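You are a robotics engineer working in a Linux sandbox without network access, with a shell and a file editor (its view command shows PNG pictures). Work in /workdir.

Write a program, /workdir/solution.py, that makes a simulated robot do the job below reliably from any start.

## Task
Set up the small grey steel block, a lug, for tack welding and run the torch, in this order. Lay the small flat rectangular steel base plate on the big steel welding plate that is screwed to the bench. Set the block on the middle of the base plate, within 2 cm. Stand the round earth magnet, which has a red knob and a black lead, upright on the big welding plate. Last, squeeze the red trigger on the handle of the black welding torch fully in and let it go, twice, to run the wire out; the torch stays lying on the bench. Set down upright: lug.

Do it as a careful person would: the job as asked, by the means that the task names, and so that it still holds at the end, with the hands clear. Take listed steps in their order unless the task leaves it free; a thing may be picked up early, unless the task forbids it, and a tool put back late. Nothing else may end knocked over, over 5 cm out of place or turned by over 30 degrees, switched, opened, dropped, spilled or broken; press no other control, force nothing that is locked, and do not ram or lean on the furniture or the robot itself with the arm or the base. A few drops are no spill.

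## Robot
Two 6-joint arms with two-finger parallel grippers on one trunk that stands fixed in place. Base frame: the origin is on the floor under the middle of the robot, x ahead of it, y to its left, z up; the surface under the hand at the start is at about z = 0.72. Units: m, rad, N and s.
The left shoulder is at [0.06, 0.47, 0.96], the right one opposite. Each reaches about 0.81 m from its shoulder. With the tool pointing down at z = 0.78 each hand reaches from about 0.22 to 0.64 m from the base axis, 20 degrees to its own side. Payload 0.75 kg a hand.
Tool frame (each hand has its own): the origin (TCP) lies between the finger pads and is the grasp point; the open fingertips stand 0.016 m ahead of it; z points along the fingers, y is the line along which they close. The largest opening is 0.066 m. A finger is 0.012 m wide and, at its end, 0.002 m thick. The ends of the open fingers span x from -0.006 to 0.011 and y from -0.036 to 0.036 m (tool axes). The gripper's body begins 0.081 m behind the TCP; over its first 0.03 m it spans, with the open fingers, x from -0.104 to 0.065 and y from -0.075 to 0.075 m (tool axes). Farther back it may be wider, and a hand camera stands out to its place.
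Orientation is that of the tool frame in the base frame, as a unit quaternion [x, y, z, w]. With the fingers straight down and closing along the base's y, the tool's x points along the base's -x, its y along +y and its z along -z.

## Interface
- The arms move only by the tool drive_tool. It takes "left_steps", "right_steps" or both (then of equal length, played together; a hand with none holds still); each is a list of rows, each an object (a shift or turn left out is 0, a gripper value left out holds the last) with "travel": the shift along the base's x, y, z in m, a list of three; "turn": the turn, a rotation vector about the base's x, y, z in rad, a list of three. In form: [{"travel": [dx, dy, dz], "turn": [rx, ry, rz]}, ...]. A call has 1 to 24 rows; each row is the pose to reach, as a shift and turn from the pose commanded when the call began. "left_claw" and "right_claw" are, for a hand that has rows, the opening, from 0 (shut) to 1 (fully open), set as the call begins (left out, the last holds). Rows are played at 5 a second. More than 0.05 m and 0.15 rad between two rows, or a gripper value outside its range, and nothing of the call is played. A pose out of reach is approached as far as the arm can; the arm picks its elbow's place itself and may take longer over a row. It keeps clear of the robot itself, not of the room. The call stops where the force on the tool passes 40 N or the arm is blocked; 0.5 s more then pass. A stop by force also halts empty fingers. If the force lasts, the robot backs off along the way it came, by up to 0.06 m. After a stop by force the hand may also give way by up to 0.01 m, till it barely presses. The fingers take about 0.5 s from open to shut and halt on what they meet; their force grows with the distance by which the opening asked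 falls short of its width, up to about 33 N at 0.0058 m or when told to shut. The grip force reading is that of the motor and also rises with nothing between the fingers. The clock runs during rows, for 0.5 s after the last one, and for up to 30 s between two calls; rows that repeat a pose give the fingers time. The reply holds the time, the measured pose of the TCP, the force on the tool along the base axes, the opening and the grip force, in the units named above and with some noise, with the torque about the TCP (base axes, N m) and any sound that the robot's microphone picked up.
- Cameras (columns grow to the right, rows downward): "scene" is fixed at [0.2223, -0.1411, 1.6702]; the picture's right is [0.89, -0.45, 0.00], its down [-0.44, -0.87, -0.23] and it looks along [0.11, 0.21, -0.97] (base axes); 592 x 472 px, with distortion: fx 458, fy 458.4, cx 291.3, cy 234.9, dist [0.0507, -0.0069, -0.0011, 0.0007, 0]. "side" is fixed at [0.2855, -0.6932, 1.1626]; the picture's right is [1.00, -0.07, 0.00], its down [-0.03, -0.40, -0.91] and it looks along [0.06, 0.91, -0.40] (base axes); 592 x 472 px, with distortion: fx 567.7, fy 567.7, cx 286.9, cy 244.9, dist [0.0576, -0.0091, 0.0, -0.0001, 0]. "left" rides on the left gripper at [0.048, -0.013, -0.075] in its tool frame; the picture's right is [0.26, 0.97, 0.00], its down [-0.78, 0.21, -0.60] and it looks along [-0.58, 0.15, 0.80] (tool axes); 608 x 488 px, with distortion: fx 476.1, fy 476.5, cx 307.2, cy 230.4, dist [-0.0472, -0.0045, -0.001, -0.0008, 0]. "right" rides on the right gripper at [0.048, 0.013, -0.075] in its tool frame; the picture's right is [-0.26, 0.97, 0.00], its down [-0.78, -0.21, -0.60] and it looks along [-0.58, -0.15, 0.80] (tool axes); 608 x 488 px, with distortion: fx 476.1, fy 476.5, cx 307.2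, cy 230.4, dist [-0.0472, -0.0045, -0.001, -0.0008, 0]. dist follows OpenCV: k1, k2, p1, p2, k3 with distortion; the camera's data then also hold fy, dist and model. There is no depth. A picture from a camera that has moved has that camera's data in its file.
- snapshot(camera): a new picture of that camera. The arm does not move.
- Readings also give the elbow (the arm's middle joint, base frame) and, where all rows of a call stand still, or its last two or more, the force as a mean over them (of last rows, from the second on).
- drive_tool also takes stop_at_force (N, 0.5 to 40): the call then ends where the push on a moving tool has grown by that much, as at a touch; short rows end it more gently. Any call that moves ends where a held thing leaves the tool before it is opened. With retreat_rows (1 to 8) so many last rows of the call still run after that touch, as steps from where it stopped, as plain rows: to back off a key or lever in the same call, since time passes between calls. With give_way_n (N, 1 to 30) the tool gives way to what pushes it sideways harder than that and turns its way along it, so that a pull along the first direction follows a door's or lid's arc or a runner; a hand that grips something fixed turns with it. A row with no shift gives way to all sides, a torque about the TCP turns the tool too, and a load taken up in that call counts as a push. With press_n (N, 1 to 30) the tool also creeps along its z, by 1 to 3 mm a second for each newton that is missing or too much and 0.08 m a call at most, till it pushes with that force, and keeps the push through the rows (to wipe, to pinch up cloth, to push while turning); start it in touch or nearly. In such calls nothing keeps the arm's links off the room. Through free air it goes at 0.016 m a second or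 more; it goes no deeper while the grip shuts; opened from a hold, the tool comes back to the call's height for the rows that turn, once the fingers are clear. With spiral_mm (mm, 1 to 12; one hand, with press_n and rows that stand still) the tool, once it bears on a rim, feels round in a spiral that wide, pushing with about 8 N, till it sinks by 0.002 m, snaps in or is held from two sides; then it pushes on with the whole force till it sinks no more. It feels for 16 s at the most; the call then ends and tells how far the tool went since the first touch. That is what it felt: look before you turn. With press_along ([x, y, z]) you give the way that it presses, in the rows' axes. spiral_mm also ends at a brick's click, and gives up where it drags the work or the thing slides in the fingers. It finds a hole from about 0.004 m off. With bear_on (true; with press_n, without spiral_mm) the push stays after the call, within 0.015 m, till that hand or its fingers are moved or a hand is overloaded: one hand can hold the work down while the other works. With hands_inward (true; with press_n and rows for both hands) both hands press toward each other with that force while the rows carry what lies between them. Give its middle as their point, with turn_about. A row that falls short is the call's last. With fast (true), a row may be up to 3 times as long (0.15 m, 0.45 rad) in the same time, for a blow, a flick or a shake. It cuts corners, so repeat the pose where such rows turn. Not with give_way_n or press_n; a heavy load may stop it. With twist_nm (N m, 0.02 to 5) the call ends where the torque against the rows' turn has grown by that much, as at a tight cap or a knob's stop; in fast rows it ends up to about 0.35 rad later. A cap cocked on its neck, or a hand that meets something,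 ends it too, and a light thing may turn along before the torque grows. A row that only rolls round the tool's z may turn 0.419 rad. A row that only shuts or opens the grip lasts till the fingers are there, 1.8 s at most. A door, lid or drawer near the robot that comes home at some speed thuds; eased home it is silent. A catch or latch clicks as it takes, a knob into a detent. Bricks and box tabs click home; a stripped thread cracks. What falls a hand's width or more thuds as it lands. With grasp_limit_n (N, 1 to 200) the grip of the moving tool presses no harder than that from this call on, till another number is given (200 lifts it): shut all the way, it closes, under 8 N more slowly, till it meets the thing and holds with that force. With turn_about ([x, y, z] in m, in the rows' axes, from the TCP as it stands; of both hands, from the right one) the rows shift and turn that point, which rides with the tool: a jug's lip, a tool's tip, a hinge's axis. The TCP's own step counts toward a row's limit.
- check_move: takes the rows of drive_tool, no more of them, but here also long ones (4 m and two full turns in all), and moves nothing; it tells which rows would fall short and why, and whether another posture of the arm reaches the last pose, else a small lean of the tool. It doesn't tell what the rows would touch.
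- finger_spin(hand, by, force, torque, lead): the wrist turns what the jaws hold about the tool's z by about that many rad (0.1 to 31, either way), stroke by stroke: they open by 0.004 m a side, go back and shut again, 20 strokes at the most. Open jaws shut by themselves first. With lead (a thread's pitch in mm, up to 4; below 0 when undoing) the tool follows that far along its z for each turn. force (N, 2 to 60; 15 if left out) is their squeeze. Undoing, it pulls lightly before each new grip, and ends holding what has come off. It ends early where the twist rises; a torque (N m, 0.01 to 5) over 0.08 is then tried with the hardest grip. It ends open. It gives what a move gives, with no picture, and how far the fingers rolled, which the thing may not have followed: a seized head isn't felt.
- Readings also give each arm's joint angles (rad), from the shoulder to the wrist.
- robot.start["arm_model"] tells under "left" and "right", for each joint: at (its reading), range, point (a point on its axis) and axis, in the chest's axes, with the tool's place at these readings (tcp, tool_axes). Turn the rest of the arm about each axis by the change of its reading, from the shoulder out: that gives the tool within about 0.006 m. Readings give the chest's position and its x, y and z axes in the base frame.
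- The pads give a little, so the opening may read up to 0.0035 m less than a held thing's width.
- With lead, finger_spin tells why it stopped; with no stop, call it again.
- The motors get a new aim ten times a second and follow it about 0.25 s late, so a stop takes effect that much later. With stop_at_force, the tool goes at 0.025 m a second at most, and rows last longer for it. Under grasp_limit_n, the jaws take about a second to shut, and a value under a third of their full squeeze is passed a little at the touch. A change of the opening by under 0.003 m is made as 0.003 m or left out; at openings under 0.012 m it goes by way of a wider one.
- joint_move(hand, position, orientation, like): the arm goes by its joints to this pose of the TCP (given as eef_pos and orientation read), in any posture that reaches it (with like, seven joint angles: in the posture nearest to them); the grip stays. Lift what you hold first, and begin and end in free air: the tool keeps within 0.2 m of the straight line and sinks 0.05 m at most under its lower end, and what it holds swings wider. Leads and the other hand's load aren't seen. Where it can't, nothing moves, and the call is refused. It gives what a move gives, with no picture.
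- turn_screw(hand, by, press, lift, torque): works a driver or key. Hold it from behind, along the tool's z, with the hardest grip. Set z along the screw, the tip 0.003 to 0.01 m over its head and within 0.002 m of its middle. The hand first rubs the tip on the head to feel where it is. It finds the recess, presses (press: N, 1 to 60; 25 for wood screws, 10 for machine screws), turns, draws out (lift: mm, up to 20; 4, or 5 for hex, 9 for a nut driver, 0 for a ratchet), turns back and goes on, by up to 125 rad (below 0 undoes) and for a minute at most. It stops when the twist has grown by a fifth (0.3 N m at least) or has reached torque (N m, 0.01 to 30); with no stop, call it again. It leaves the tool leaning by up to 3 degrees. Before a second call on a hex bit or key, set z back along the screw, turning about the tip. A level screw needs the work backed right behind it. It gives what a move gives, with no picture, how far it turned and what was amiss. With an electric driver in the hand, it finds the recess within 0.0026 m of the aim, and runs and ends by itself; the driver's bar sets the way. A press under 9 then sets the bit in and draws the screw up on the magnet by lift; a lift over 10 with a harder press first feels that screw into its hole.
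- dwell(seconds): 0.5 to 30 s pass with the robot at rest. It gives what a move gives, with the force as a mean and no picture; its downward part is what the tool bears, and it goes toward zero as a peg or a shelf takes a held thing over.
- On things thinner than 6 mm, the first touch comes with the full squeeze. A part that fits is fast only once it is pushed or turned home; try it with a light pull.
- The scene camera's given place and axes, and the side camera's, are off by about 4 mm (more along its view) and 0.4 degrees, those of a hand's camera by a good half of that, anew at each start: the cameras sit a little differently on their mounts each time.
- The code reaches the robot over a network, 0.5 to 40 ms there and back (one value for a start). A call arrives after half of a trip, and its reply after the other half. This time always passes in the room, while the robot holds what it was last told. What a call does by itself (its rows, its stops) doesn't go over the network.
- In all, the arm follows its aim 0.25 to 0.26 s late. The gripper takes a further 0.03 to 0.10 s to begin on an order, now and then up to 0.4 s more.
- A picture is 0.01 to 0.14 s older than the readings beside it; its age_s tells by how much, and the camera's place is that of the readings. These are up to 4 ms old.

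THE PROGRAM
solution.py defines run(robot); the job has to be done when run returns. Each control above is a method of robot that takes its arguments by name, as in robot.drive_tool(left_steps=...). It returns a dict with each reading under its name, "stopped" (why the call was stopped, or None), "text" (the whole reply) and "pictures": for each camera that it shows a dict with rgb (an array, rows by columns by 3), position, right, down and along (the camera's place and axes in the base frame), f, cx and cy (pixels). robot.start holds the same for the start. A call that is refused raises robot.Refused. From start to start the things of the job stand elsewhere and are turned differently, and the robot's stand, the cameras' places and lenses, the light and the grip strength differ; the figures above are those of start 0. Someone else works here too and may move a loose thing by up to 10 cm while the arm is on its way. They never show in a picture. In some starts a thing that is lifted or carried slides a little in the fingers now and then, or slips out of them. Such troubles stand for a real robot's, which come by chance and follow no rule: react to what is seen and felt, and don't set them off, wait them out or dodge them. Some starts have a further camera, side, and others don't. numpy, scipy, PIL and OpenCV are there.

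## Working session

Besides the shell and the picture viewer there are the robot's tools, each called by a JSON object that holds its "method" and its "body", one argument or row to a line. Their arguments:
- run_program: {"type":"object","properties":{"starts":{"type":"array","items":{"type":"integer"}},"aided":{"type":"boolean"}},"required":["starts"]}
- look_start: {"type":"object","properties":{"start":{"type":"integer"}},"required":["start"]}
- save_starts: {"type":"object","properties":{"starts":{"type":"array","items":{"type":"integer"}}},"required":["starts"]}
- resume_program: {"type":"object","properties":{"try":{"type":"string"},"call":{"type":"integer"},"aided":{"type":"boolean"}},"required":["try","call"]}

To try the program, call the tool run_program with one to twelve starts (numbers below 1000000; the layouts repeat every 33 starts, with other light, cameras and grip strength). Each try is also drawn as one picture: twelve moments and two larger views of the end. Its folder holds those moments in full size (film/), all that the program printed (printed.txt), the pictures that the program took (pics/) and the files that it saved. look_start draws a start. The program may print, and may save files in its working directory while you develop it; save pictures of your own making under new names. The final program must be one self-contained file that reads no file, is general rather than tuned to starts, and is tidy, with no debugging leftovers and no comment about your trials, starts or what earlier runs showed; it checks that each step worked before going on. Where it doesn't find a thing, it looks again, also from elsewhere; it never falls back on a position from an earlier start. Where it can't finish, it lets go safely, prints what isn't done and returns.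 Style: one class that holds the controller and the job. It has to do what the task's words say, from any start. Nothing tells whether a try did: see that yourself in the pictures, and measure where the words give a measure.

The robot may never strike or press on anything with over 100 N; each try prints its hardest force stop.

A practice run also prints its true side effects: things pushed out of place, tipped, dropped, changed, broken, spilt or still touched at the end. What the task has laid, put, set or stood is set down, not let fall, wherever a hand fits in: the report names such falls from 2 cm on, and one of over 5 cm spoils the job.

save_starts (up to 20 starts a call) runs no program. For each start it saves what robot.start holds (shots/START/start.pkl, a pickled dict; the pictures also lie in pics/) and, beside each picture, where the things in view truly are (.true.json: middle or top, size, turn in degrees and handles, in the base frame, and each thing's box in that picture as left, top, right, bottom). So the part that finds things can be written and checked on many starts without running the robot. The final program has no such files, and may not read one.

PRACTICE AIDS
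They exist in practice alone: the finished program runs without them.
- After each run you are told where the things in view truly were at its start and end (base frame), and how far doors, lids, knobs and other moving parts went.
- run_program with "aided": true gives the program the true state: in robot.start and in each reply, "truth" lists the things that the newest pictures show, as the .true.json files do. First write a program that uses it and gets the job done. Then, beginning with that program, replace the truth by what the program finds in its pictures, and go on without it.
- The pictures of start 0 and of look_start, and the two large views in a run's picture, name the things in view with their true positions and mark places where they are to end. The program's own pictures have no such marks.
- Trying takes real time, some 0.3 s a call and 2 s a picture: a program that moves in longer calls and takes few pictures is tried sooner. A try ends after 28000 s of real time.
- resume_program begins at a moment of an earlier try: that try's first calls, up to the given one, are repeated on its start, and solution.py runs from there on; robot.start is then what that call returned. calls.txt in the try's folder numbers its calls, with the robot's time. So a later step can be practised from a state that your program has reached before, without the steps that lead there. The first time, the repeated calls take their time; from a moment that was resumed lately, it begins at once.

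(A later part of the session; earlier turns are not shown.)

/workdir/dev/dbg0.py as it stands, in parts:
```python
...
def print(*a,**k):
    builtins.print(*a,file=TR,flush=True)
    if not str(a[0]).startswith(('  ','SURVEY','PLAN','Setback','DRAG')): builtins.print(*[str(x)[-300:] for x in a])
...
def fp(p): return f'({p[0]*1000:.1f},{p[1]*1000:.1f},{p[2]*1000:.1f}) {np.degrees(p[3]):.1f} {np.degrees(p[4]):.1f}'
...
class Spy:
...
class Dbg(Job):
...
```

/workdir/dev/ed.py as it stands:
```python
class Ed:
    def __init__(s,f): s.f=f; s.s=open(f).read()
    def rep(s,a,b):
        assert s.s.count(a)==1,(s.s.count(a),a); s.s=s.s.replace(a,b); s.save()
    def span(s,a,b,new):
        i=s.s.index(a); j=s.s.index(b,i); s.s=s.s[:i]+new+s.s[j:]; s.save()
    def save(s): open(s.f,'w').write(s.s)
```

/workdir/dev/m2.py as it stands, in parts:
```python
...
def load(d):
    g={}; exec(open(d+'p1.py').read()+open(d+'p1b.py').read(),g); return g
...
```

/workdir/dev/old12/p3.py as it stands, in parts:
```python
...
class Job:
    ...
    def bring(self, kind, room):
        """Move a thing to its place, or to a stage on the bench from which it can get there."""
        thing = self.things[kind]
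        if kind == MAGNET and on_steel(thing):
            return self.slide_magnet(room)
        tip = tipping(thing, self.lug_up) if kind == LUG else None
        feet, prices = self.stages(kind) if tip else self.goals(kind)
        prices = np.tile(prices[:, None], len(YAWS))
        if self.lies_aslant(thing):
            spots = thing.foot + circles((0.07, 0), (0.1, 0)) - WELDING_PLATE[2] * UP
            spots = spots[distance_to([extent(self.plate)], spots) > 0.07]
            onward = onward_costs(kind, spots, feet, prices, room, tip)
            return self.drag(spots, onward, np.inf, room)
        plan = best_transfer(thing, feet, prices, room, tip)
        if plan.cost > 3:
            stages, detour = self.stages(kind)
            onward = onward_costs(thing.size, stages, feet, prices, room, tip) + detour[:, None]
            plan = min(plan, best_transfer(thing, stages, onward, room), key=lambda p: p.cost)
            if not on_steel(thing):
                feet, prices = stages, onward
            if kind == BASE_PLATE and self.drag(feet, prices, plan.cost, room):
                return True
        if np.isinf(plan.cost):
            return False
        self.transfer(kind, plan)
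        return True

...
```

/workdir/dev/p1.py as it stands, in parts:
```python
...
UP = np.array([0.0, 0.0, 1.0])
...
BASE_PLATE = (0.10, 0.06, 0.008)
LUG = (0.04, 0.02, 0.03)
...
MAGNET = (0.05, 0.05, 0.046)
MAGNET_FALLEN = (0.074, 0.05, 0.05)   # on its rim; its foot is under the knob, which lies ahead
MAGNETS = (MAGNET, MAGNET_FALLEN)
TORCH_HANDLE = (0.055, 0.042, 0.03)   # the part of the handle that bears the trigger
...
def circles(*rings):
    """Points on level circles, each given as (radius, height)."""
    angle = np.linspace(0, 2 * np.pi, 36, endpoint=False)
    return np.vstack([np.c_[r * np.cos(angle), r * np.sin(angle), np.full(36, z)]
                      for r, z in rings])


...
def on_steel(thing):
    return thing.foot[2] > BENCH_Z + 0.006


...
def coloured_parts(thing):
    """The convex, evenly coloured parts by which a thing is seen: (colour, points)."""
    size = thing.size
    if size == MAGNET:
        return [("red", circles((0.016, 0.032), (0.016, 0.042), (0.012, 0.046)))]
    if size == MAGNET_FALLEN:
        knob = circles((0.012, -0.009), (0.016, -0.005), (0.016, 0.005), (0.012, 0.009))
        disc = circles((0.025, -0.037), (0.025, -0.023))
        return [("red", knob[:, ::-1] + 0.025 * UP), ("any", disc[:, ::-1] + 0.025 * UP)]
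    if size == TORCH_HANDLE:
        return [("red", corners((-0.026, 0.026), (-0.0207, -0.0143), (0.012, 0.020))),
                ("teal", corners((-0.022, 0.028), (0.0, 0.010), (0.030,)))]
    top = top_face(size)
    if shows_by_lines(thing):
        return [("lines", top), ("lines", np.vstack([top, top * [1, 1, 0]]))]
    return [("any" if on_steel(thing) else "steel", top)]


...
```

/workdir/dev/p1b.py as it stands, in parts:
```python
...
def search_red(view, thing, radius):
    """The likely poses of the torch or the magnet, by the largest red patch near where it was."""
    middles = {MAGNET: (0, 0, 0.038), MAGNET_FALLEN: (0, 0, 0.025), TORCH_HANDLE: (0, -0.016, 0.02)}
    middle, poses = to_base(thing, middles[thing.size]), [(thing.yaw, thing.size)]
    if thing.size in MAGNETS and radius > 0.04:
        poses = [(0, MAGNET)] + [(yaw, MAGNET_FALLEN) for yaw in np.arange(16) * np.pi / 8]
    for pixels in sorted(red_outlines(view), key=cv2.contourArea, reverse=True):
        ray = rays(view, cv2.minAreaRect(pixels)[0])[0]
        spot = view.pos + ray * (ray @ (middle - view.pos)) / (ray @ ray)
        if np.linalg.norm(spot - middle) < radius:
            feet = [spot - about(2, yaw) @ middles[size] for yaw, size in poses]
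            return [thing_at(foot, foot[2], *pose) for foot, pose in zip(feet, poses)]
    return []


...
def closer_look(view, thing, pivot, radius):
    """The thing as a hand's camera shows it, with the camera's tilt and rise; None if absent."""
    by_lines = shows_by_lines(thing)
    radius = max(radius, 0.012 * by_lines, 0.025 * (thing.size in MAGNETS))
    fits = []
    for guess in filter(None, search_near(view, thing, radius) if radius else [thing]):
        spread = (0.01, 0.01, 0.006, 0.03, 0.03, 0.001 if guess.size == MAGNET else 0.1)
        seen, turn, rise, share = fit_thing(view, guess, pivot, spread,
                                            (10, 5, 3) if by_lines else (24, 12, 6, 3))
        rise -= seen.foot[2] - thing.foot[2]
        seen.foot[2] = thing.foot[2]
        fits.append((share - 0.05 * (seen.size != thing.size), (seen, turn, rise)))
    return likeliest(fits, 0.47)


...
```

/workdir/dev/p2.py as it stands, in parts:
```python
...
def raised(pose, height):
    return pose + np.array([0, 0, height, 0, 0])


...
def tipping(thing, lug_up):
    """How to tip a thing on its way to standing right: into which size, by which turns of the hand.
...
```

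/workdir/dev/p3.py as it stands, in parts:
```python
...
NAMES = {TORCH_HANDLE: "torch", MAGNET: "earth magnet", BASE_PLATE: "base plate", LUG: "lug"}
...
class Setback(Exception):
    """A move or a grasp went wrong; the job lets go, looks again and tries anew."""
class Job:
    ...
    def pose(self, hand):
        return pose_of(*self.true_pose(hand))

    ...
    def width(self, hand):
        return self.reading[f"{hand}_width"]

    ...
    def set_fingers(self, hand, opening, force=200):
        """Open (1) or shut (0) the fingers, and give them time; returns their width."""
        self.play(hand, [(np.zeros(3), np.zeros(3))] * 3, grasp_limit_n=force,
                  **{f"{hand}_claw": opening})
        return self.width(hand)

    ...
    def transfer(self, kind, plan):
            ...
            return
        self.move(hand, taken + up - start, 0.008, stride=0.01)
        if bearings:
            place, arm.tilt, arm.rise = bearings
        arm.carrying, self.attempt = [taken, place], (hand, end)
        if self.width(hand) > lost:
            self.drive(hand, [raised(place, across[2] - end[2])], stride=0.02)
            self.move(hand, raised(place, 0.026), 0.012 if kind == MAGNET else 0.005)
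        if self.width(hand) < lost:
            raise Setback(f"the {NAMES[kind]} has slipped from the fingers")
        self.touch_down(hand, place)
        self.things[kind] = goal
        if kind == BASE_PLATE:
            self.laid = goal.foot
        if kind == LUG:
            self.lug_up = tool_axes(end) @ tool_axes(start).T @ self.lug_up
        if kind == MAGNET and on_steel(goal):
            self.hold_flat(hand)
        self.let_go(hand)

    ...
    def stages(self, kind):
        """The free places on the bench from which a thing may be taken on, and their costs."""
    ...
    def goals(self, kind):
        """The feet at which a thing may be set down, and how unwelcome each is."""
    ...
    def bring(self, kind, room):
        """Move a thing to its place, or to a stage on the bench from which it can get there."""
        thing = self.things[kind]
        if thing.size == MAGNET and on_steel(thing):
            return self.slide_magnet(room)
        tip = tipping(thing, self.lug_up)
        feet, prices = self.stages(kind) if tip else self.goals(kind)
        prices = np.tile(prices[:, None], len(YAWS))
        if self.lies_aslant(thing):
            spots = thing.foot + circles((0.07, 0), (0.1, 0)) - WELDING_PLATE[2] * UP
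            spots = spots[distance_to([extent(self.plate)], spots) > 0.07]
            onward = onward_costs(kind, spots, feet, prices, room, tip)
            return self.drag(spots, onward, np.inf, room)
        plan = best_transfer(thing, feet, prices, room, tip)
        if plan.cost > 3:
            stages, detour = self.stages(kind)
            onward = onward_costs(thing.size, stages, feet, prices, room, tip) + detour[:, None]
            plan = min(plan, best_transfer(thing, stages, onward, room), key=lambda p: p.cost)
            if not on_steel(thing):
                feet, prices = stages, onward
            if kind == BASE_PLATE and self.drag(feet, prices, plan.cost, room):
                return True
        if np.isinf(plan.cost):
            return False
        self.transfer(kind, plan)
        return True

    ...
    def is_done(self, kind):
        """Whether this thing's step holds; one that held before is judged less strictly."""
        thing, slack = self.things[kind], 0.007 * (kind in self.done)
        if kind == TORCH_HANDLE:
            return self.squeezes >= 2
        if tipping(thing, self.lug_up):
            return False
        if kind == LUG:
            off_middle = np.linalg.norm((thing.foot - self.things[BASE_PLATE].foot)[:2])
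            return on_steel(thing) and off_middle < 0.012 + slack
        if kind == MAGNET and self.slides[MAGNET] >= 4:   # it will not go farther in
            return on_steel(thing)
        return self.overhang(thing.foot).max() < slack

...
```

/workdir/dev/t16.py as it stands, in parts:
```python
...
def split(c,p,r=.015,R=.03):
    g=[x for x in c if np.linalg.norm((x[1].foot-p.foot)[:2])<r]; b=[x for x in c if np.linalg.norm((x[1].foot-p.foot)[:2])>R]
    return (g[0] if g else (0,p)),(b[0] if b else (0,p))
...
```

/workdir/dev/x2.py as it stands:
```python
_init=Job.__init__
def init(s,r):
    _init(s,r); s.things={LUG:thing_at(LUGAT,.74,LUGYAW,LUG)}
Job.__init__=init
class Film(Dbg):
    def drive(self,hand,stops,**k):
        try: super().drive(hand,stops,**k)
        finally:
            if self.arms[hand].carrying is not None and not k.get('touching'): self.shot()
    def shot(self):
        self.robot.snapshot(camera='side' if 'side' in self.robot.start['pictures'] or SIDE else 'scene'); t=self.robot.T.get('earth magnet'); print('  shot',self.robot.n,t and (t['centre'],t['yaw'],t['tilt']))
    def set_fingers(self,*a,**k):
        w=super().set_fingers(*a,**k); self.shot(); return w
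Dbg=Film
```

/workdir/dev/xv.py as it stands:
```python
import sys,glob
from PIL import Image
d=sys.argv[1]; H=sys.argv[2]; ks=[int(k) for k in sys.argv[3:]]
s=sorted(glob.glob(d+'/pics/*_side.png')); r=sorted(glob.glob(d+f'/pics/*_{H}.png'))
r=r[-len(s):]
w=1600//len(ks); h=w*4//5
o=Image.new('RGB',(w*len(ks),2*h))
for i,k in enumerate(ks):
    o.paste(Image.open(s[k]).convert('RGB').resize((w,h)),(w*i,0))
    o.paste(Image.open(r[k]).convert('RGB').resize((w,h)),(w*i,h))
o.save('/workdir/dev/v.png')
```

```bash
cd /workdir; cp runs/046_start247/solution.py solution.py; d=$(ls -d runs/*_start280 | tail -1); grep -v "SURVEY.*\(torch\|steel\)\|top \|sight (0.1,\|sight (0.04," $d/trace.txt | cut -c1-190 | head -120
```

```text
  #1 t714.9 l to (0.0,210.0,970.0) -103.1 0.0 err [ 0.6 -0.4 -0.4] [ 0.1 -0.1] F[ 0.  6. -2.] w65.5 43
  #2 t716.5 r to (0.0,-210.0,970.0) 103.1 0.0 err [-0.9 -3.6 -1.3] [ 0.1 -0.5] F[-1.  6.  2.] w65.9 45
SURVEY #3 earth magnet  (277.4,-65.9,720) 0.0 0.56/0.00 []
  #6 t734.5 l to (601.8,340.7,863.8) 190.0 -20.0 err [ 0.7  0.9 -0.8] [-0.3 -0.4] F[ 4. -2.  5.] w65.5 43
SURVEY inspect (598.0,340.0,740) 108.9 ('(589.8,343.5,740) 109.3', (0.04, 0.02, 0.03), array([-6.6, -0.9]))
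PLAN earth magnet left cost 1.0 turn 80 lean -30 goal (556.0,172.9,732) 30.0
  #14 t767.4 l to (282.6,-36.2,871.2) 80.0 -30.0 err [ 0.9 -0.8  0.7] [ 0.  -0.3] F[ 10. -16.  -5.] w65.5 43
  #15 sight (0.05, 0.05, 0.046) (277.4,-65.9,720) 0.0 -> (277.5,-64.0,720) 200.1 (0.074, 0.05, 0.05) share 0.36 tilt [-0.3  1.4 -0. ] rise 4.9 mount 0.98
Setback: the hand does not see the thing as it was.
  #17 t776.3 l to (0.0,210.0,970.0) -103.1 0.0 err [-1.   0.6 -1.5] [0.5 0.6] F[ -2. -12.   3.] w65.5 43
SURVEY #18 earth magnet  (272.2,-66.8,720) 0.0 0.69/0.39 (613.4,-615.6,720) 0.0
  #20 t784.2 r to (267.8,-41.8,841.2) 280.0 -10.0 err [-0.3 -0.2  3.6] [0.1 0.3] F[0. 1. 5.] w65.9 45
  #21 sight (0.074, 0.05, 0.05) (272.2,-66.8,720) 0.0 -> (284.6,-64.4,720) 204.5  share 0.40 tilt [-0.3  0.6 -0. ] rise 6.1 mount 0.82
SURVEY inspect (272.2,-66.8,720) 0.0 ('(284.6,-64.4,720) 204.5', (0.074, 0.05, 0.05), None)
  #23 t797.5 r to (0.0,-210.0,970.0) 103.1 0.0 err [ 0.8 -0.8 -0.8] [-0.1  0.3] F[-1.  9. -1.] w65.9 45
  #26 t811.7 l to (554.6,373.1,855.0) 320.0 0.0 err [-0.6  0.5  0.3] [-0.2 -0.1] F[-5.  1.  2.] w65.5 43
SURVEY inspect (589.8,343.5,740) 109.3 ('(593.0,342.9,740) 109.7', (0.04, 0.02, 0.03), array([-9.5, -2.4]))
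PLAN earth magnet right cost 15.2 turn 180 lean 0 goal (460.0,-200.0,720) 160.0
  #31 t835.0 l to (0.0,210.0,970.0) -103.1 0.0 err [ 1.5 -1.5  0.7] [0.1 0.2] F[ -0. -10.  -1.] w65.5 43
  #32 t839.1 r to (256.4,-77.3,859.0) 384.5 0.0 err [0.1 2.  4. ] [ 0.1 -0.1] F[ -6. -11.   1.] w65.9 45
  #33 sight (0.074, 0.05, 0.05) (284.6,-64.4,720) 204.5 -> (283.9,-61.4,720) 205.1  share 0.48 tilt [-0.2  0.7  0. ] rise 3.9 mount 0.88
  #34 t842.5 r to (287.5,-59.7,809.0) 385.1 0.0 err [-1.8 -0.3  0.5] [-0.2 -0. ] F[ -7. -11.   6.] w65.9 45
  #35 t844.5 r to (287.5,-59.7,771.0) 385.1 0.0 err [-1.1  0.6 -2. ] [ 0.2 -0.1] F[-3. -1.  8.] w65.5 45
  #36 sight (0.074, 0.05, 0.05) (283.9,-61.4,720) 205.1 -> (286.6,-74.3,720) 211.1  share 0.70 tilt [-0.5  1.1 -0. ] rise 2.8 mount 0.88
  #37 t846.2 r to (290.1,-72.2,755.0) 391.1 0.0 err [-1.   1.3 -0.5] [-0.2 -0.2] F[-1.  4.  7.] w65.7 45
  #38 sight (0.074, 0.05, 0.05) (286.6,-74.3,720) 211.1 -> None share 0.40 tilt [-0.5  1.1 -0. ] rise 2.8 mount 0.90
  #39 t847.8 r to (290.1,-72.2,749.0) 391.1 0.0 err [ 0.9 -1.4 -0.1] [-0.1 -0.3] F[-2.  3.  6.] w65.7 45
  #40 fingers 0.0 w 0.0 grip 20.2 at (293.5,-76.1,747.2) 31.3 -0.1 None
  shot 41 ([0.338, -0.081, 0.746], -93.0, 90)
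Setback: the fingers shut to 0.0 m.
  #42 fingers 1.0 w 65.5 grip 0.0 at (293.2,-75.8,746.9) 31.4 0.0 None
  shot 43 ([0.338, -0.094, 0.745], -82.0, 90)
  #44 t853.3 r to (293.2,-75.8,806.9) 31.4 0.0 err [ 2.5 -1.1  1.5] [0.1 0.8] F[-1. -1. -8.] w65.7 40
  #45 t858.0 r to (0.0,-210.0,970.0) 103.1 0.0 err [-0.6  1.5  0.2] [-0.1 -0.3] F[-2. 12. -1.] w65.7 40
SURVEY #46 earth magnet  (315.8,-91.1,720) 0.0 0.77/0.34 (614.4,-614.9,720) 0.0
  #47 t862.7 r to (332.1,-110.5,841.2) 130.0 -10.0 err [ 1.9 -0.4 -1.9] [ 0.  -0.1] F[ -8. -11.   2.] w65.7 40
  #48 sight (0.074, 0.05, 0.05) (315.8,-91.1,720) 0.0 -> (321.5,-89.0,720) 191.9  share 0.45 tilt [-0.3  1.9  0. ] rise 1.5 mount 0.90
SURVEY inspect (315.8,-91.1,720) 0.0 ('(321.5,-89.0,720) 191.9', (0.074, 0.05, 0.05), None)
  #49 t873.5 r to (0.0,-210.0,970.0) 103.1 0.0 err [ 1.2 -0.9 -0.4] [0.5 0.2] F[-1. 12.  0.] w65.7 40
  #52 t887.8 l to (596.0,340.4,863.8) 140.0 -20.0 err [ 0.2  1.2 -0.2] [-0.  -0.4] F[-4.  1.  2.] w65.5 43
SURVEY inspect (593.0,342.9,740) 109.7 ('(591.2,345.1,740) 108.2', (0.04, 0.02, 0.03), array([-6.8, -3. ]))
PLAN earth magnet right cost 15.0 turn 180 lean 0 goal (460.0,-200.0,720) 160.0
  #57 t910.0 l to (0.0,210.0,970.0) -103.1 0.0 err [-0.1  0.5 -0.8] [0.1 0.2] F[-1. -4. -3.] w65.5 43
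  #58 t914.2 r to (291.2,-95.5,859.0) 371.9 0.0 err [ 0.2 -0.5  1.6] [-0.2  0.3] F[ -6. -10.   0.] w65.7 40
  #59 sight (0.074, 0.05, 0.05) (321.5,-89.0,720) 191.9 -> (326.3,-84.4,720) 191.3  share 0.46 tilt [0.3 0.6 0. ] rise 1.1 mount 0.94
  #60 t917.5 r to (330.2,-83.6,809.0) 371.3 0.0 err [-2.   1.6 -0. ] [ 0.2 -0.5] F[ -8. -12.   2.] w65.7 40
  #61 t919.4 r to (330.2,-83.6,771.0) 371.3 0.0 err [-1.7 -1.7 -0. ] [-0.2 -0.2] F[-3. -2.  5.] w65.7 40
  #62 sight (0.074, 0.05, 0.05) (326.3,-84.4,720) 191.3 -> (322.2,-88.0,720) 192.0  share 0.77 tilt [ 0.2  1.4 -0. ] rise 2.3 mount 0.94
  #63 t921.1 r to (326.1,-87.1,755.0) 372.0 0.0 err [1.4 0.9 1.3] [-0.1  0.3] F[2. 2. 5.] w65.7 40
  #64 sight (0.074, 0.05, 0.05) (322.2,-88.0,720) 192.0 -> (321.0,-87.2,720) 191.1  share 0.70 tilt [ 0.2  1.9 -0. ] rise 1.7 mount 0.94
  #65 t922.7 r to (324.9,-86.4,749.0) 371.1 0.0 err [ 0.6 -0.2 -1.4] [0.1 0. ] F[2. 2. 5.] w65.7 40
  #66 fingers 0.0 w 29.4 grip 25.7 at (324.4,-86.5,746.2) 11.2 0.3 None
  shot 67 ([0.339, -0.094, 0.746], -84.0, 89)
  #68 t925.9 r to (324.4,-86.5,774.2) 11.2 0.3 err [-3.5 -4.  -6.5] [ 0.  -0.6] F[  5.   7. -12.] w29.2 touch
  #69 t927.0 r to (324.4,-86.5,776.2) 11.2 0.3 err [0.2 1.6 2.2] [-0.   0.2] F[ -0.   1. -12.] w29.2 40
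  shot 70 ([0.339, -0.092, 0.778], -84.0, 89)
  #71 t930.0 r to (463.8,-201.4,779.0) 340.0 0.0 err [1.1 3.4 1.8] [0.1 0.2] F[-14.  -8.   1.] w29.2 40
  shot 72 ([0.475, -0.211, 0.78], -115.0, 88)
  #73 t931.2 r to (463.8,-201.4,775.0) 340.0 0.0 err [-0.5 -0.1  0.1] [-0.2 -0.1] F[1. 1. 2.] w29.2 40
  shot 74 ([0.474, -0.214, 0.774], -115.0, 88)
  #75 t932.8 r to (463.8,-201.4,757.0) 340.0 0.0 err [ 0.2 -1.3 -0.4] [-0.2 -0. ] F[3. 3. 2.] w29.2 touch
  #76 t934.0 r to (463.8,-201.4,752.0) -20.0 0.0 err [ 0.3 -1.5  0.3] [-0. -0.] F[-2. -1.  2.] w29.2 touch
  #77 t935.1 r to (463.8,-201.4,747.0) -20.0 0.0 err [ 0.  -1.8  0.9] [-0. -0.] F[-3. -1.  3.] w29.2 touch
  #78 t936.2 r to (463.8,-201.4,742.0) -20.0 0.0 err [ 1.2 -1.   4.6] [-0.1  0.1] F[-12.  -6.   7.] w29.2 touch
  #79 t937.4 r to (463.8,-201.4,744.0) -20.0 0.0 err [ 1.1 -1.   2.8] [-0.2  0.2] F[ 4.  4. -8.] w29.2 touch
  #80 fingers 1.0 w 65.9 grip 0.0 at (465.1,-202.2,747.5) -20.2 0.1 None
  shot 81 ([0.48, -0.218, 0.751], -129.0, 74)
  #82 t941.1 r to (465.1,-202.2,807.5) -20.2 0.1 err [ 2.7 -0.9  3.1] [0.  0.2] F[ 0.  1. -8.] w65.9 40
  #84 t947.9 r to (0.0,-210.0,970.0) 103.1 0.0 err [-0.5 -2.1 -1. ] [-0.1  0.1] F[-2. 11. -1.] w65.9 40
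SURVEY #85 earth magnet  (414.5,-177.7,720) 0.0 0.71/0.29 (613.4,-615.6,720) 0.0
  #87 t954.5 r to (395.1,-161.5,841.2) 320.0 -10.0 err [2.5 2.2 0.9] [0.6 0.2] F[-12.  -8.   2.] w65.9 40
  #88 sight (0.074, 0.05, 0.05) (414.5,-177.7,720) 0.0 -> (421.9,-174.6,720) 136.3  share 0.46 tilt [ 1.2  1.1 -0. ] rise 3.9 mount 0.94
SURVEY inspect (414.5,-177.7,720) 0.0 ('(421.9,-174.6,720) 136.3', (0.074, 0.05, 0.05), None)
  #90 t968.4 r to (0.0,-210.0,970.0) 103.1 0.0 err [-3.8 -1.7 -2.1] [-0.7 -0.4] F[-3. 12.  1.] w65.9 40
  #93 t982.7 l to (594.2,342.6,863.8) 140.0 -20.0 err [-2.9 -1.1 -3.5] [-0.  -0.1] F[ 4. -1.  2.] w65.5 43
SURVEY inspect (591.2,345.1,740) 108.2 ('(595.6,343.7,740) 107.2', (0.04, 0.02, 0.03), array([-8.1, -4.5]))
PLAN earth magnet right cost 7.8 turn 0 lean -30 goal (460.0,-200.0,720) 100.0
  #98 t1005.9 l to (0.0,210.0,970.0) -103.1 0.0 err [ 2.7 -2.   4. ] [-0.1  0.5] F[ -1. -10.   0.] w65.5 43
  #99 t1010.8 r to (400.2,-153.8,859.2) 136.3 -30.0 err [-1.3  2.4  1.5] [-0.1  0.1] F[ -9. -10.   2.] w65.9 40
  #100 sight (0.074, 0.05, 0.05) (421.9,-174.6,720) 136.3 -> (426.3,-172.5,720) 317.7  share 0.45 tilt [-0.6 -0.8 -0. ] rise 2.9 mount 0.94
Setback: the hand does not see the thing as it was.
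  #101 t1016.6 r to (0.0,-210.0,970.0) 103.1 0.0 err [ 2.1 -0.1 -2.1] [0.5 0.1] F[-2. 12.  1.] w65.9 40
SURVEY #102 earth magnet  (413.7,-178.5,720) 0.0 0.67/0.34 (614.4,-614.9,720) 0.0
  #103 t1022.1 r to (413.7,-203.8,841.2) 90.0 -10.0 err [1.5 2.6 2.7] [-0.2  0.3] F[-12.  -9.   1.] w65.9 40
  #104 sight (0.074, 0.05, 0.05) (413.7,-178.5,720) 0.0 -> (421.0,-176.1,720) 138.8  share 0.35 tilt [-0.3 -0.9 -0. ] rise 3.8 mount 0.94
SURVEY inspect (413.7,-178.5,720) 0.0 ('(421.0,-176.1,720) 138.8', (0.074, 0.05, 0.05), None)
  #105 t1035.6 r to (0.0,-210.0,970.0) 103.1 0.0 err [-0.4 -3.4 -1.6] [ 0.1 -0.1] F[-2. 11. -0.] w65.9 40
  #108 t1050.9 l to (555.7,366.7,855.0) 330.0 0.0 err [-1.6  0.8  1.1] [-0.3 -0.4] F[3. 0. 6.] w65.5 43
SURVEY inspect (595.6,343.7,740) 107.2 ('(593.8,343.2,740) 109.4', (0.04, 0.02, 0.03), array([-9.9, -3.1]))
PLAN earth magnet right cost 9.2 turn 0 lean -30 goal (460.0,-170.0,720) 100.0
  #113 t1074.9 l to (0.0,210.0,970.0) -103.1 0.0 err [ 1.7 -0.2 -0.7] [ 0.3 -0.1] F[ -2. -13.  -1.] w65.5 43
  #114 t1079.6 r to (398.3,-156.2,859.2) 138.8 -30.0 err [-1.8  1.2  0.8] [-0.1  0. ] F[-6. -9.  2.] w65.9 40
  #115 sight (0.074, 0.05, 0.05) (421.0,-176.1,720) 138.8 -> (421.7,-169.1,720) 137.0  share 0.44 tilt [0.7 0.7 0. ] rise -0.7 mount 0.94
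  #116 t1082.3 r to (417.7,-165.3,806.5) 137.0 -30.0 err [ 1.4  0.  -0.1] [-0.1 -0.2] F[ -8. -10.   4.] w65.9 40
  #117 t1084.3 r to (417.7,-165.3,768.5) 137.0 -30.0 err [-1.2 -3.4  0.6] [ 0.1 -0.1] F[-5. -5.  7.] w65.9 40
  #118 sight (0.074, 0.05, 0.05) (421.7,-169.1,720) 137.0 -> (416.4,-167.6,720) 131.5  share 0.71 tilt [ 1.8  1.9 -0. ] rise -1.4 mount 0.94
  #119 t1086.1 r to (412.8,-163.5,752.5) 131.5 -30.0 err [0.6 4.2 4. ] [ 0.3 -0.1] F[ -9. -12.   8.] w65.9 40
  #120 t1087.2 r to (412.8,-163.5,752.5) 131.5 -30.0 err [ 0.6 -1.1 -0.5] [-0.2  0.1] F[0. 3. 8.] w65.9 40
  #121 sight (0.074, 0.05, 0.05) (416.4,-167.6,720) 131.5 -> (421.4,-166.7,720) 116.9  share 0.64 tilt [ 1.9  2.1 -0. ] rise -1.8 mount 0.94
  #124 t1103.3 r to (418.9,-161.8,746.5) 116.9 -30.0 err [0.9 0.  2.9] [-0.   0.2] F[ 3.  4. 10.] w65.9 40
  #125 fingers 0.0 w 52.5 grip 26.1 at (419.0,-162.1,748.7) 117.0 -30.0 None
  shot 126 ([0.426, -0.184, 0.744], -169.0, 90)
Setback: the fingers shut to 0.0525 m.
  #127 fingers 1.0 w 65.1 grip 0.0 at (419.5,-162.3,748.6) 117.1 -30.2 None
  shot 128 ([0.421, -0.185, 0.744], -167.0, 90)
  #130 t1115.2 r to (419.5,-162.3,808.6) 117.1 -30.2 err [-0.6 -1.3 -7.4] [-0.3 -0. ] F[-3. -5.  0.] w65.5 48
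  #133 t1127.6 r to (0.0,-210.0,970.0) 103.1 0.0 err [0.  0.1 1.1] [0.4 0. ] F[-2. 10.  1.] w65.5 48
SURVEY #134 earth magnet  (404.5,-152.9,720) 0.0 0.74/0.34 (614.4,-614.9,720) 0.0
  #135 t1133.2 r to (395.9,-176.7,841.2) 70.0 -10.0 err [-0.6  0.2 -0.4] [0.2 0. ] F[-11. -11.   0.] w65.5 48
  #136 sight (0.074, 0.05, 0.05) (404.5,-152.9,720) 0.0 -> (407.9,-155.6,720) 296.6  share 0.44 tilt [-0.2 -0.  -0. ] rise 2.9 mount 0.94
SURVEY inspect (404.5,-152.9,720) 0.0 ('(407.9,-155.6,720) 296.6', (0.074, 0.05, 0.05), None)
  #137 t1144.5 r to (0.0,-210.0,970.0) 103.1 0.0 err [ 0.2 -0.9  1.7] [-0.1  0.3] F[-1. 12.  1.] w65.5 48
  #140 t1158.7 l to (550.6,359.0,855.0) 340.0 0.0 err [-1.6  1.2 -1.1] [-0.3  0.1] F[1. 0. 4.] w65.5 43
SURVEY inspect (593.8,343.2,740) 109.4 ('(593.3,343.8,740) 109.5', (0.04, 0.02, 0.03), array([-9.2, -3.2]))
PLAN earth magnet right cost 7.8 turn 0 lean -30 goal (460.0,-200.0,720) 330.0
  #145 t1178.3 l to (0.0,210.0,970.0) -103.1 0.0 err [ 0.7 -1.3  0.7] [0.2 0.2] F[ -1. -15.   0.] w65.5 43
  #147 t1185.6 r to (421.4,-182.5,859.2) 296.6 -30.0 err [-0.8  1.5 -3.2] [ 0.3 -0. ] F[-13.  -6.   2.] w65.5 48
  #148 sight (0.074, 0.05, 0.05) (407.9,-155.6,720) 296.6 -> None share 0.38 tilt [0. 0. 0.] rise 0.0 mount 0.94
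Setback: the hand does not see the thing as it was.
  #150 t1193.7 r to (0.0,-210.0,970.0) 103.1 0.0 err [-0.4 -1.1  2.1] [-0.6 -0.2] F[-3. 12.  2.] w65.5 48
```

```bash
cd /workdir/dev; sed -n 66,74p ../runs/068_start280/calls.txt; grep -c "" ../runs/068_start280/calls.txt; sed -n 280,292p ../runs/068_start280/calls.txt; cat > x1.py <<'E'
def run(robot):
    S=Spy(robot); J=Dbg(S); H='right'; a=J.arms[H]
    def shot(tag):
        S.snapshot(camera=H); S.snapshot(camera='side')
        t=S.T['earth magnet']; builtins.print(tag,fp(J.pose(H)),J.reading[H+'_grip_force'],J.width(H),t['centre'],t['yaw'],t['tilt'])
    shot('held')
    for f in (10,7,5,4,3,2,1.5,1):
        try: J.set_fingers(H,0.0,force=f)
        except Setback as e: builtins.print(e)
        shot(f)
E
cat p1.py p1b.py p2.py p3.py dbg0.py x1.py > ../solution.py
```

```text
66 201.7 s drive_tool
67 204.1 s drive_tool
68 204.1 s snapshot
69 215.6 s drive_tool
70 215.6 s snapshot
71 220.3 s drive_tool
72 220.4 s snapshot
73 223.9 s drive_tool
74 223.9 s snapshot
413
280 919.4 s drive_tool
281 919.5 s snapshot
282 921.1 s drive_tool
283 921.2 s snapshot
284 922.7 s drive_tool
285 924.3 s drive_tool
286 924.3 s snapshot
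287 925.9 s drive_tool
288 927.0 s drive_tool
289 927.0 s snapshot
290 930.0 s drive_tool
291 930.0 s snapshot
292 931.2 s drive_tool
```

{"method": "resume_program", "body": {
  "try": "068_start280",
  "call": 289,
  "aided": true
}}

```text
start 280: the program ran to its end; ended at 939 s after 29 calls; force stops 0; side effects: earth magnet tipped; earth magnet is still touched; earth lead is still touched; picture: runs/069_start280/film.png
truly, at the start (base frame, m): steel base plate middle [0.286, 0.053, 0.724], turned -85.0 degrees; welding plate top [0.65, 0.24, 0.732], turned -90.0 degrees; steel lug middle [0.427, 0.246, 0.735], turned 153.0 degrees; steel base plate top top [0.286, 0.053, 0.728], turned -85.0 degrees; earth magnet middle [0.624, -0.145, 0.743], turned -90.0 degrees; torch trigger middle [0.544, -0.206, 0.735], slid to -0.0 (shut 0.0, open 0.005); welding torch middle [0.535, -0.186, 0.735], turned -90.0 degrees; pliers middle [0.652, 0.477, 0.728], turned 5.0 degrees; bench grinder start button middle [0.672, -0.249, 0.765], slid to -0.0 (shut 0.0, open 0.005)
truly, at the end (base frame, m): steel base plate middle [0.59, 0.341, 0.736], turned -40.0 degrees; welding plate top [0.65, 0.24, 0.732], turned -90.0 degrees; steel lug middle [0.598, 0.34, 0.755], turned 109.0 degrees; steel base plate top top [0.59, 0.341, 0.74], turned -40.0 degrees; earth magnet middle [0.341, -0.091, 0.773], turned -84.0 degrees; torch trigger middle [0.544, -0.207, 0.735], slid to -0.0 (shut 0.0, open 0.005); earth lead middle [0.423, -0.287, 0.754]; welding torch middle [0.536, -0.186, 0.735], turned -90.0 degrees; bench grinder start button middle [0.672, -0.249, 0.765], slid to -0.0 (shut 0.0, open 0.005); bench grinder stop button middle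 [0.672, -0.293, 0.765], slid to -0.0 (shut 0.0, open 0.005); drive wheel middle [0.75, -0.165, 0.85], turned to 0.0 degrees (shut 0.0, open 360.0)
truly, parts that move: torch trigger slides from 0 (shut) to 5 (open) mm: -0 at the start, -0 to -0 on the way, -0 at the end; bench grinder start button slides from 0 (shut) to 5 (open) mm: -0 at the start, -0 to -0 on the way, -0 at the end; bench scale tare button slides from 0 (shut) to 2 (open) mm: -0 at the start, -0 to -0 on the way, -0 at the end; bench grinder stop button slides from 0 (shut) to 5 (open) mm: -0 at the start, -0 to -0 on the way, -0 at the end; drive wheel turns from 0 (shut) to 360 (open) degrees: 0 at the start, 0 to 0 on the way, 0 at the end
held (324.9,-85.3,776.7) 11.1 2.4 24.8 0.0292 [0.339, -0.092, 0.778] -84.0 89
10 (325.0,-84.8,777.2) 11.1 2.4 10.3 0.0292 [0.341, -0.092, 0.774] -80.0 59
7 (325.2,-84.5,778.0) 11.2 2.5 7.4 0.0292 [0.341, -0.092, 0.774] -80.0 59
5 (325.7,-84.1,778.7) 11.2 2.6 5.6 0.0292 [0.341, -0.091, 0.774] -80.0 54
4 (325.9,-83.8,779.2) 11.2 2.6 5.6 0.0292 [0.342, -0.091, 0.775] -80.0 54
3 (325.8,-83.9,779.7) 11.1 2.5 3.8 0.0296 [0.341, -0.091, 0.774] -81.0 48
2 (325.9,-83.3,780.5) 11.1 2.5 3.6 0.0296 [0.341, -0.091, 0.774] -81.0 48
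1.5 (326.6,-82.9,780.9) 11.1 2.8 3.0 0.0298 [0.341, -0.091, 0.773] -83.0 42
1 (326.6,-83.2,781.4) 11.0 2.7 3.0 0.03 [0.341, -0.091, 0.773] -84.0 41
```

```bash
cd /workdir; cp runs/046_start247/solution.py solution.py; python dev/xv.py $(ls -d runs/*_start280 | tail -1) right 0 3 5 8
```

```text
(no output)
```

View /workdir/dev/v.png

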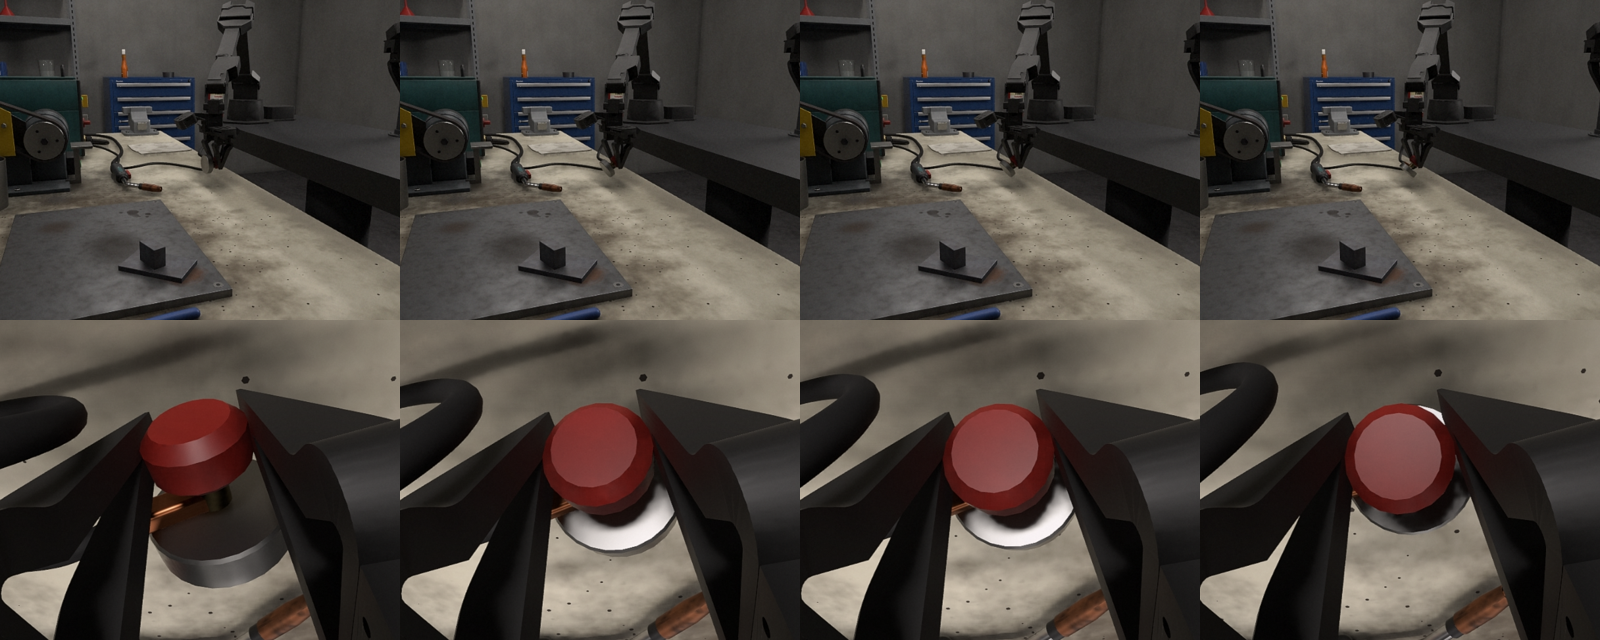

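```bash
cd /workdir/dev; cp old12/p2.py p2.py; python - <<'E'
from ed import Ed
e=Ed('p1.py')
e.span('    if size == MAGNET_FALLEN:\n        knob','    if size == TORCH_HANDLE:\n        return [("red", corners','''    if size == MAGNET_FALLEN:
        knob = circles((0.012, -0.009), (0.016, -0.005), (0.016, 0.005), (0.012, 0.009))
        return [("red", knob[:, ::-1] + 0.025 * UP)]
''')
e.rep('# on its rim; its foot is under the knob, which lies ahead','# on its rim, with the knob over its middle')
e=Ed('p1b.py')
e.rep('''        poses = [(0, MAGNET)] + [(yaw, MAGNET_FALLEN) for yaw in np.arange(16) * np.pi / 8]
''','''        turns = thing.yaw + np.radians(np.arange(-80, 81, 20))
        poses = [(thing.yaw, MAGNET)] + [(yaw, MAGNET_FALLEN) for yaw in turns]
''')
e=Ed('p2.py')
e.rep('''    if size == TORCH_HANDLE:
        return 0.012, 0.015, turns, 3.0
''','''    if size == TORCH_HANDLE:
        return 0.012, 0.015, turns, 3.0
    if size == MAGNET_FALLEN:
        return 0.004, 0.025, turns, 1.0
''')
e=Ed('p3.py')
e.rep('''        tip = tipping(thing, self.lug_up)
        feet, prices = self.stages(kind) if tip else self.goals(kind)
''','''        tip = tipping(thing, self.lug_up) if kind == LUG else None
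        feet, prices = self.stages(kind) if tip or thing.size != kind else self.goals(kind)
''')
e.rep('''        if tipping(thing, self.lug_up):
            return False
        if kind == LUG:
            off_middle = np.linalg.norm((thing.foot - self.things[BASE_PLATE].foot)[:2])
            return on_steel(thing) and off_middle < 0.012 + slack
''','''        if thing.size != kind:
            return False
        if kind == LUG:
            off_middle = np.linalg.norm((thing.foot - self.things[BASE_PLATE].foot)[:2])
            upright = tipping(thing, self.lug_up) is None
            return upright and on_steel(thing) and off_middle < 0.012 + slack
''')
e.rep('''        if self.width(hand) < lost:
            raise Setback(f"the {NAMES[kind]} has slipped from the fingers")
''','''        if self.width(hand) < lost:
            raise Setback(f"the {NAMES[kind]} has slipped from the fingers")
        if thing.size == MAGNET_FALLEN:   # in a light pinch it swings so far that it rights itself
            self.set_fingers(hand, 0.0, force=1)
            place = raised(place, 0.016)
''')
E
cat > m3.py <<'E'
import pickle,sys,glob,numpy as np,cv2,time
from multiprocessing import Pool
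N={}; exec(open('p1.py').read()+open('p1b.py').read(),N)
def one(f):
    try: L=pickle.load(open(f,'rb'))
    except Exception: return []
    out=[]
    for e in L:
        t=e.get('thing')
        if t is None or t.size not in N['MAGNETS'] or e.get('pose') is None or not hasattr(e['view'],'matrix'): continue
        name=f.split('/')[2]; fallen=name>='068' and name.endswith('280') or name=='065_start280' and e['n']>217
        if not e['radius'] and not fallen: continue
        v=e['view']; v.rgb=v.rgb.astype(np.float32); piv=e['pose'][0]
        rec=[]; ff=N.setdefault('_ft',N['fit_thing'])
        def ft(*a):
            r=ff(*a); rec.append(r); return r
        N['fit_thing']=ft
        r=N['closer_look'](v,t,piv,0.07)
        fl=[x for x in rec if x[0].size!=N['MAGNET']]; up=[x for x in rec if x[0].size==N['MAGNET']]
        fl.sort(key=lambda x:-x[3])
        other=[x for x in fl if abs(N['wrap'](x[0].yaw-fl[0][0].yaw,np.pi))>0.4]
        T=e['T'].get('earth magnet')
        out.append((name,e['n'],fallen,e['radius'],up[0][3] if up else 0,fl[0][3] if fl else 0,other[0][3] if other else 0,np.degrees(fl[0][0].yaw)%180 if fl else 0,fl[0][2]*1000 if fl else 0,T and (T['yaw'],T['tilt'])))
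    return out
if __name__=='__main__':
    fs=sorted(glob.glob('../runs/0[2-9]*/log.pkl'))
    with Pool(2) as p: R=sum(p.map(one,fs,1),[])
    np.set_printoptions(precision=2,suppress=True)
    for r in R:
        if r[2]: print(r[:2],np.array(r[3:9]),r[9])
    A=np.array([r[4:6] for r in R if not r[2]]); print(len(A),np.percentile(A[:,1],[50,90,99,100]),np.percentile(A[:,0]-A[:,1],[0,1,5,25,50]))
    for r in R:
        if not r[2] and r[5]>r[4]-0.1: print(r[:2],np.array(r[3:9]))
E
time python m3.py
```

```text
('065_start280', 227) [ 0.04  0.19  0.98  0.42 20.05 17.72] None
('065_start280', 241) [ 0.04  0.29  0.59  0.38 18.65  8.21] None
('065_start280', 257) [ 0.04  0.22  0.62  0.35 23.1   5.92] None
('065_start280', 272) [ 0.04  0.14  0.98  0.47 19.63 11.55] None
('065_start280', 288) [ 0.04  0.21  0.54  0.36 16.85  7.33] None
('065_start280', 304) [ 0.04  0.28  0.72  0.4  20.   17.96] None
('065_start280', 319) [0.04 0.25 0.48 0.36 5.41 2.15] None
('065_start280', 335) [ 0.04  0.19  0.55  0.38 23.99  5.94] None
('065_start280', 356) [ 0.04  0.26  0.5   0.38 18.18  5.63] None
('065_start280', 372) [ 0.04  0.11  1.    0.47 20.16 14.03] None
('065_start280', 387) [ 0.04  0.24  0.54  0.35 16.94  5.66] None
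('065_start280', 403) [ 0.04  0.16  0.73  0.39 20.08 16.53] None
('068_start280', 15) [ 0.04  0.23  1.    0.41 20.17 19.98] (-70.0, 90)
('068_start280', 21) [ 0.07  0.16  1.    0.46 24.63  4.84] (-70.0, 90)
('068_start280', 33) [ 0.04  0.45  1.    0.44 21.47  5.92] (-70.0, 90)
('068_start280', 36) [ 0.    0.35  0.98  0.41 31.52  1.77] (-64.0, 90)
('068_start280', 38) [  0.     0.33   0.46   0.4  116.08  -5.51] (-80.0, 106)
('068_start280', 48) [ 0.07  0.16  1.    0.38 11.91  3.59] (-84.0, 90)
('068_start280', 59) [ 0.04  0.46  0.95  0.38 12.15  7.71] (-84.0, 90)
('068_start280', 62) [ 0.    0.36  0.75  0.5  12.56  2.9 ] (-84.0, 90)
('068_start280', 64) [ 0.    0.37  0.6   0.44 12.49  3.51] (-85.0, 90)
('068_start280', 88) [  0.07   0.37   1.     0.49 135.1    6.85] (-139.0, 90)
('068_start280', 100) [  0.04   0.31   0.91   0.46 137.36   1.89] (-139.0, 90)
('068_start280', 104) [  0.07   0.16   0.84   0.41 135.18   3.86] (-139.0, 90)
('068_start280', 115) [  0.04   0.28   1.     0.44 137.57   1.8 ] (-139.0, 90)
('068_start280', 118) [  0.     0.22   0.91   0.35 131.3   -0.85] (-145.0, 91)
('068_start280', 121) [  0.     0.25   0.99   0.41 116.11   1.03] (-160.0, 90)
('068_start280', 136) [  0.07   0.42   0.6    0.43 137.73   8.62] (-150.0, 106)
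('068_start280', 148) [  0.04   0.32   0.55   0.38 131.02   9.89] (-150.0, 106)
('068_start280', 153) [  0.07   0.34   0.56   0.47 124.07   5.82] (-150.0, 106)
('068_start280', 170) [  0.04   0.36   0.46   0.4  137.16   1.94] (-150.0, 106)
('068_start280', 180) [  0.07   0.26   0.52   0.43 139.22  10.37] (-150.0, 106)
('068_start280', 192) [  0.04   0.32   0.64   0.39 130.9   10.06] (-150.0, 106)
153 [0.64 0.87 0.92 0.96] [-0.15 -0.1   0.04  0.13  0.25]
('022_start53', 88) [  0.04   0.42   0.56   0.54 120.04   6.95]
('024_start15', 37) [  0.04   0.88   0.85   0.48 162.23   9.66]
('024_start52', 8) [0.04 0.73 0.71 0.47 3.76 7.67]
('031_start36', 76) [  0.04   1.     0.96   0.53 120.94  -1.24]
('032_start47', 192) [  0.04   0.7    0.85   0.39 157.76   1.14]
('032_start47', 268) [  0.04   0.58   0.6    0.4  124.4    0.34]
('032_start64', 78) [ 0.04  0.95  0.86  0.53  2.51 -0.68]
('032_start85', 132) [0.04 0.74 0.69 0.52 3.6  4.01]
('034_start68', 178) [ 0.04  1.    0.9   0.46 11.95  2.45]
('034_start73', 63) [  0.04   0.98   0.9    0.51 166.07  -3.23]
('038_start113', 156) [  0.04   0.73   0.69   0.64 145.88  -7.41]
('038_start14', 170) [  0.04   0.61   0.66   0.5  124.69   4.43]
('044_start235', 78) [  0.04   0.9    0.8    0.44 137.97   1.44]
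('045_start235', 11) [  0.04   0.9    0.8    0.49 137.84   0.54]
('045_start235', 86) [  0.04   0.9    0.82   0.47 140.73   0.22]
('065_start280', 149) [ 0.04  1.    0.91  0.52  5.59 -1.86]
('065_start379', 151) [ 0.04  1.    0.93  0.53 14.87 -0.03]
real	0m51.579s
user	1m7.258s
sys	0m23.757s
```

```bash
cd /workdir/dev; python - <<'E'
from ed import Ed
e=Ed('p1b.py')
e.rep('radius > 0.04:','radius > 0.05:')
e.rep('''        seen.foot[2] = thing.foot[2]
''','''        seen.foot[2] = thing.foot[2]
        if seen.size == MAGNET_FALLEN:   # this outline also fits an upright knob, which goes first
            share = 0.38 + share / 4
''')
E
sed -n 36,100p p1b.py; (cat p1.py p1b.py p2.py p3.py dbg0.py x2.py; echo 'ROUNDS=9; LUGAT=(.598,.34); LUGYAW=1.9; SIDE=True') > ../solution.py
```

```text
        label = to_base(torch, corners((-0.012, 0, 0.012), (0.001, 0.005, 0.009), (0.03,)))
        labelled = min(sample(teal, project(view, label[None])).mean() / 0.12, 1)
        misfit = np.linalg.norm(np.subtract(patch.size[:2], (0.05, 0.008))) / 0.06
        found.append((0.2 + labelled - misfit, torch))
    return found


def search_red(view, thing, radius):
    """The likely poses of the torch or the magnet, by the largest red patch near where it was."""
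    middles = {MAGNET: (0, 0, 0.038), MAGNET_FALLEN: (0, 0, 0.025), TORCH_HANDLE: (0, -0.016, 0.02)}
    middle, poses = to_base(thing, middles[thing.size]), [(thing.yaw, thing.size)]
    if thing.size in MAGNETS and radius > 0.05:
        turns = thing.yaw + np.radians(np.arange(-80, 81, 20))
        poses = [(thing.yaw, MAGNET)] + [(yaw, MAGNET_FALLEN) for yaw in turns]
    for pixels in sorted(red_outlines(view), key=cv2.contourArea, reverse=True):
        ray = rays(view, cv2.minAreaRect(pixels)[0])[0]
        spot = view.pos + ray * (ray @ (middle - view.pos)) / (ray @ ray)
        if np.linalg.norm(spot - middle) < radius:
            feet = [spot - about(2, yaw) @ middles[size] for yaw, size in poses]
            return [thing_at(foot, foot[2], *pose) for foot, pose in zip(feet, poses)]
    return []


def search_near(view, thing, radius):
    """The likely poses of a thing within a radius of where it was; it may have toppled."""
    size = thing.size
    if size in (*MAGNETS, TORCH_HANDLE):
        return search_red(view, thing, radius)
    sizes, swing = ((BASE_PLATE,), 16) if size == BASE_PLATE else (LUGS, 88)
    turns = thing.yaw + np.radians(np.arange(-swing, swing + 1, 4))
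    found = [pair for other in sizes for pair in find_rectangles(
        view, thing_at(thing.foot, thing.foot[2], 0, other), radius, 0.001, turns)]
    if shows_by_lines(thing):
        return [box for _, box in sorted(found, key=lambda pair: -pair[0])[:10]]
    return [likeliest([(score - 0.15 * (box.size != size), box) for score, box in found],
                      0.42 if on_steel(thing) else 0.25)]


def closer_look(view, thing, pivot, radius):
    """The thing as a hand's camera shows it, with the camera's tilt and rise; None if absent."""
    by_lines = shows_by_lines(thing)
    radius = max(radius, 0.012 * by_lines, 0.025 * (thing.size in MAGNETS))
    fits = []
    for guess in filter(None, search_near(view, thing, radius) if radius else [thing]):
        spread = (0.01, 0.01, 0.006, 0.03, 0.03, 0.001 if guess.size == MAGNET else 0.1)
        seen, turn, rise, share = fit_thing(view, guess, pivot, spread,
                                            (10, 5, 3) if by_lines else (24, 12, 6, 3))
        rise -= seen.foot[2] - thing.foot[2]
        seen.foot[2] = thing.foot[2]
        if seen.size == MAGNET_FALLEN:   # this outline also fits an upright knob, which goes first
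            share = 0.38 + share / 4
        fits.append((share - 0.05 * (seen.size != thing.size), (seen, turn, rise)))
    return likeliest(fits, 0.47)


def mottling(view, lug):
    """The faint pattern of rust on the lug's upper face, whatever the shadows, as a unit vector."""
    grid = corners(np.linspace(-0.4, 0.4, 64), np.linspace(-0.32, 0.32, 26), (1,)) * lug.size
    light = np.log(sample(view.rgb, project(view, to_base(lug, grid).reshape(64, 26, 3))) + 6)
    pattern = cv2.GaussianBlur(light[..., 2] - light[..., 0], (0, 0), 3.0).ravel()
    return (pattern - pattern.mean()) / (pattern.std() * np.sqrt(len(pattern)) + 1e-9)
```

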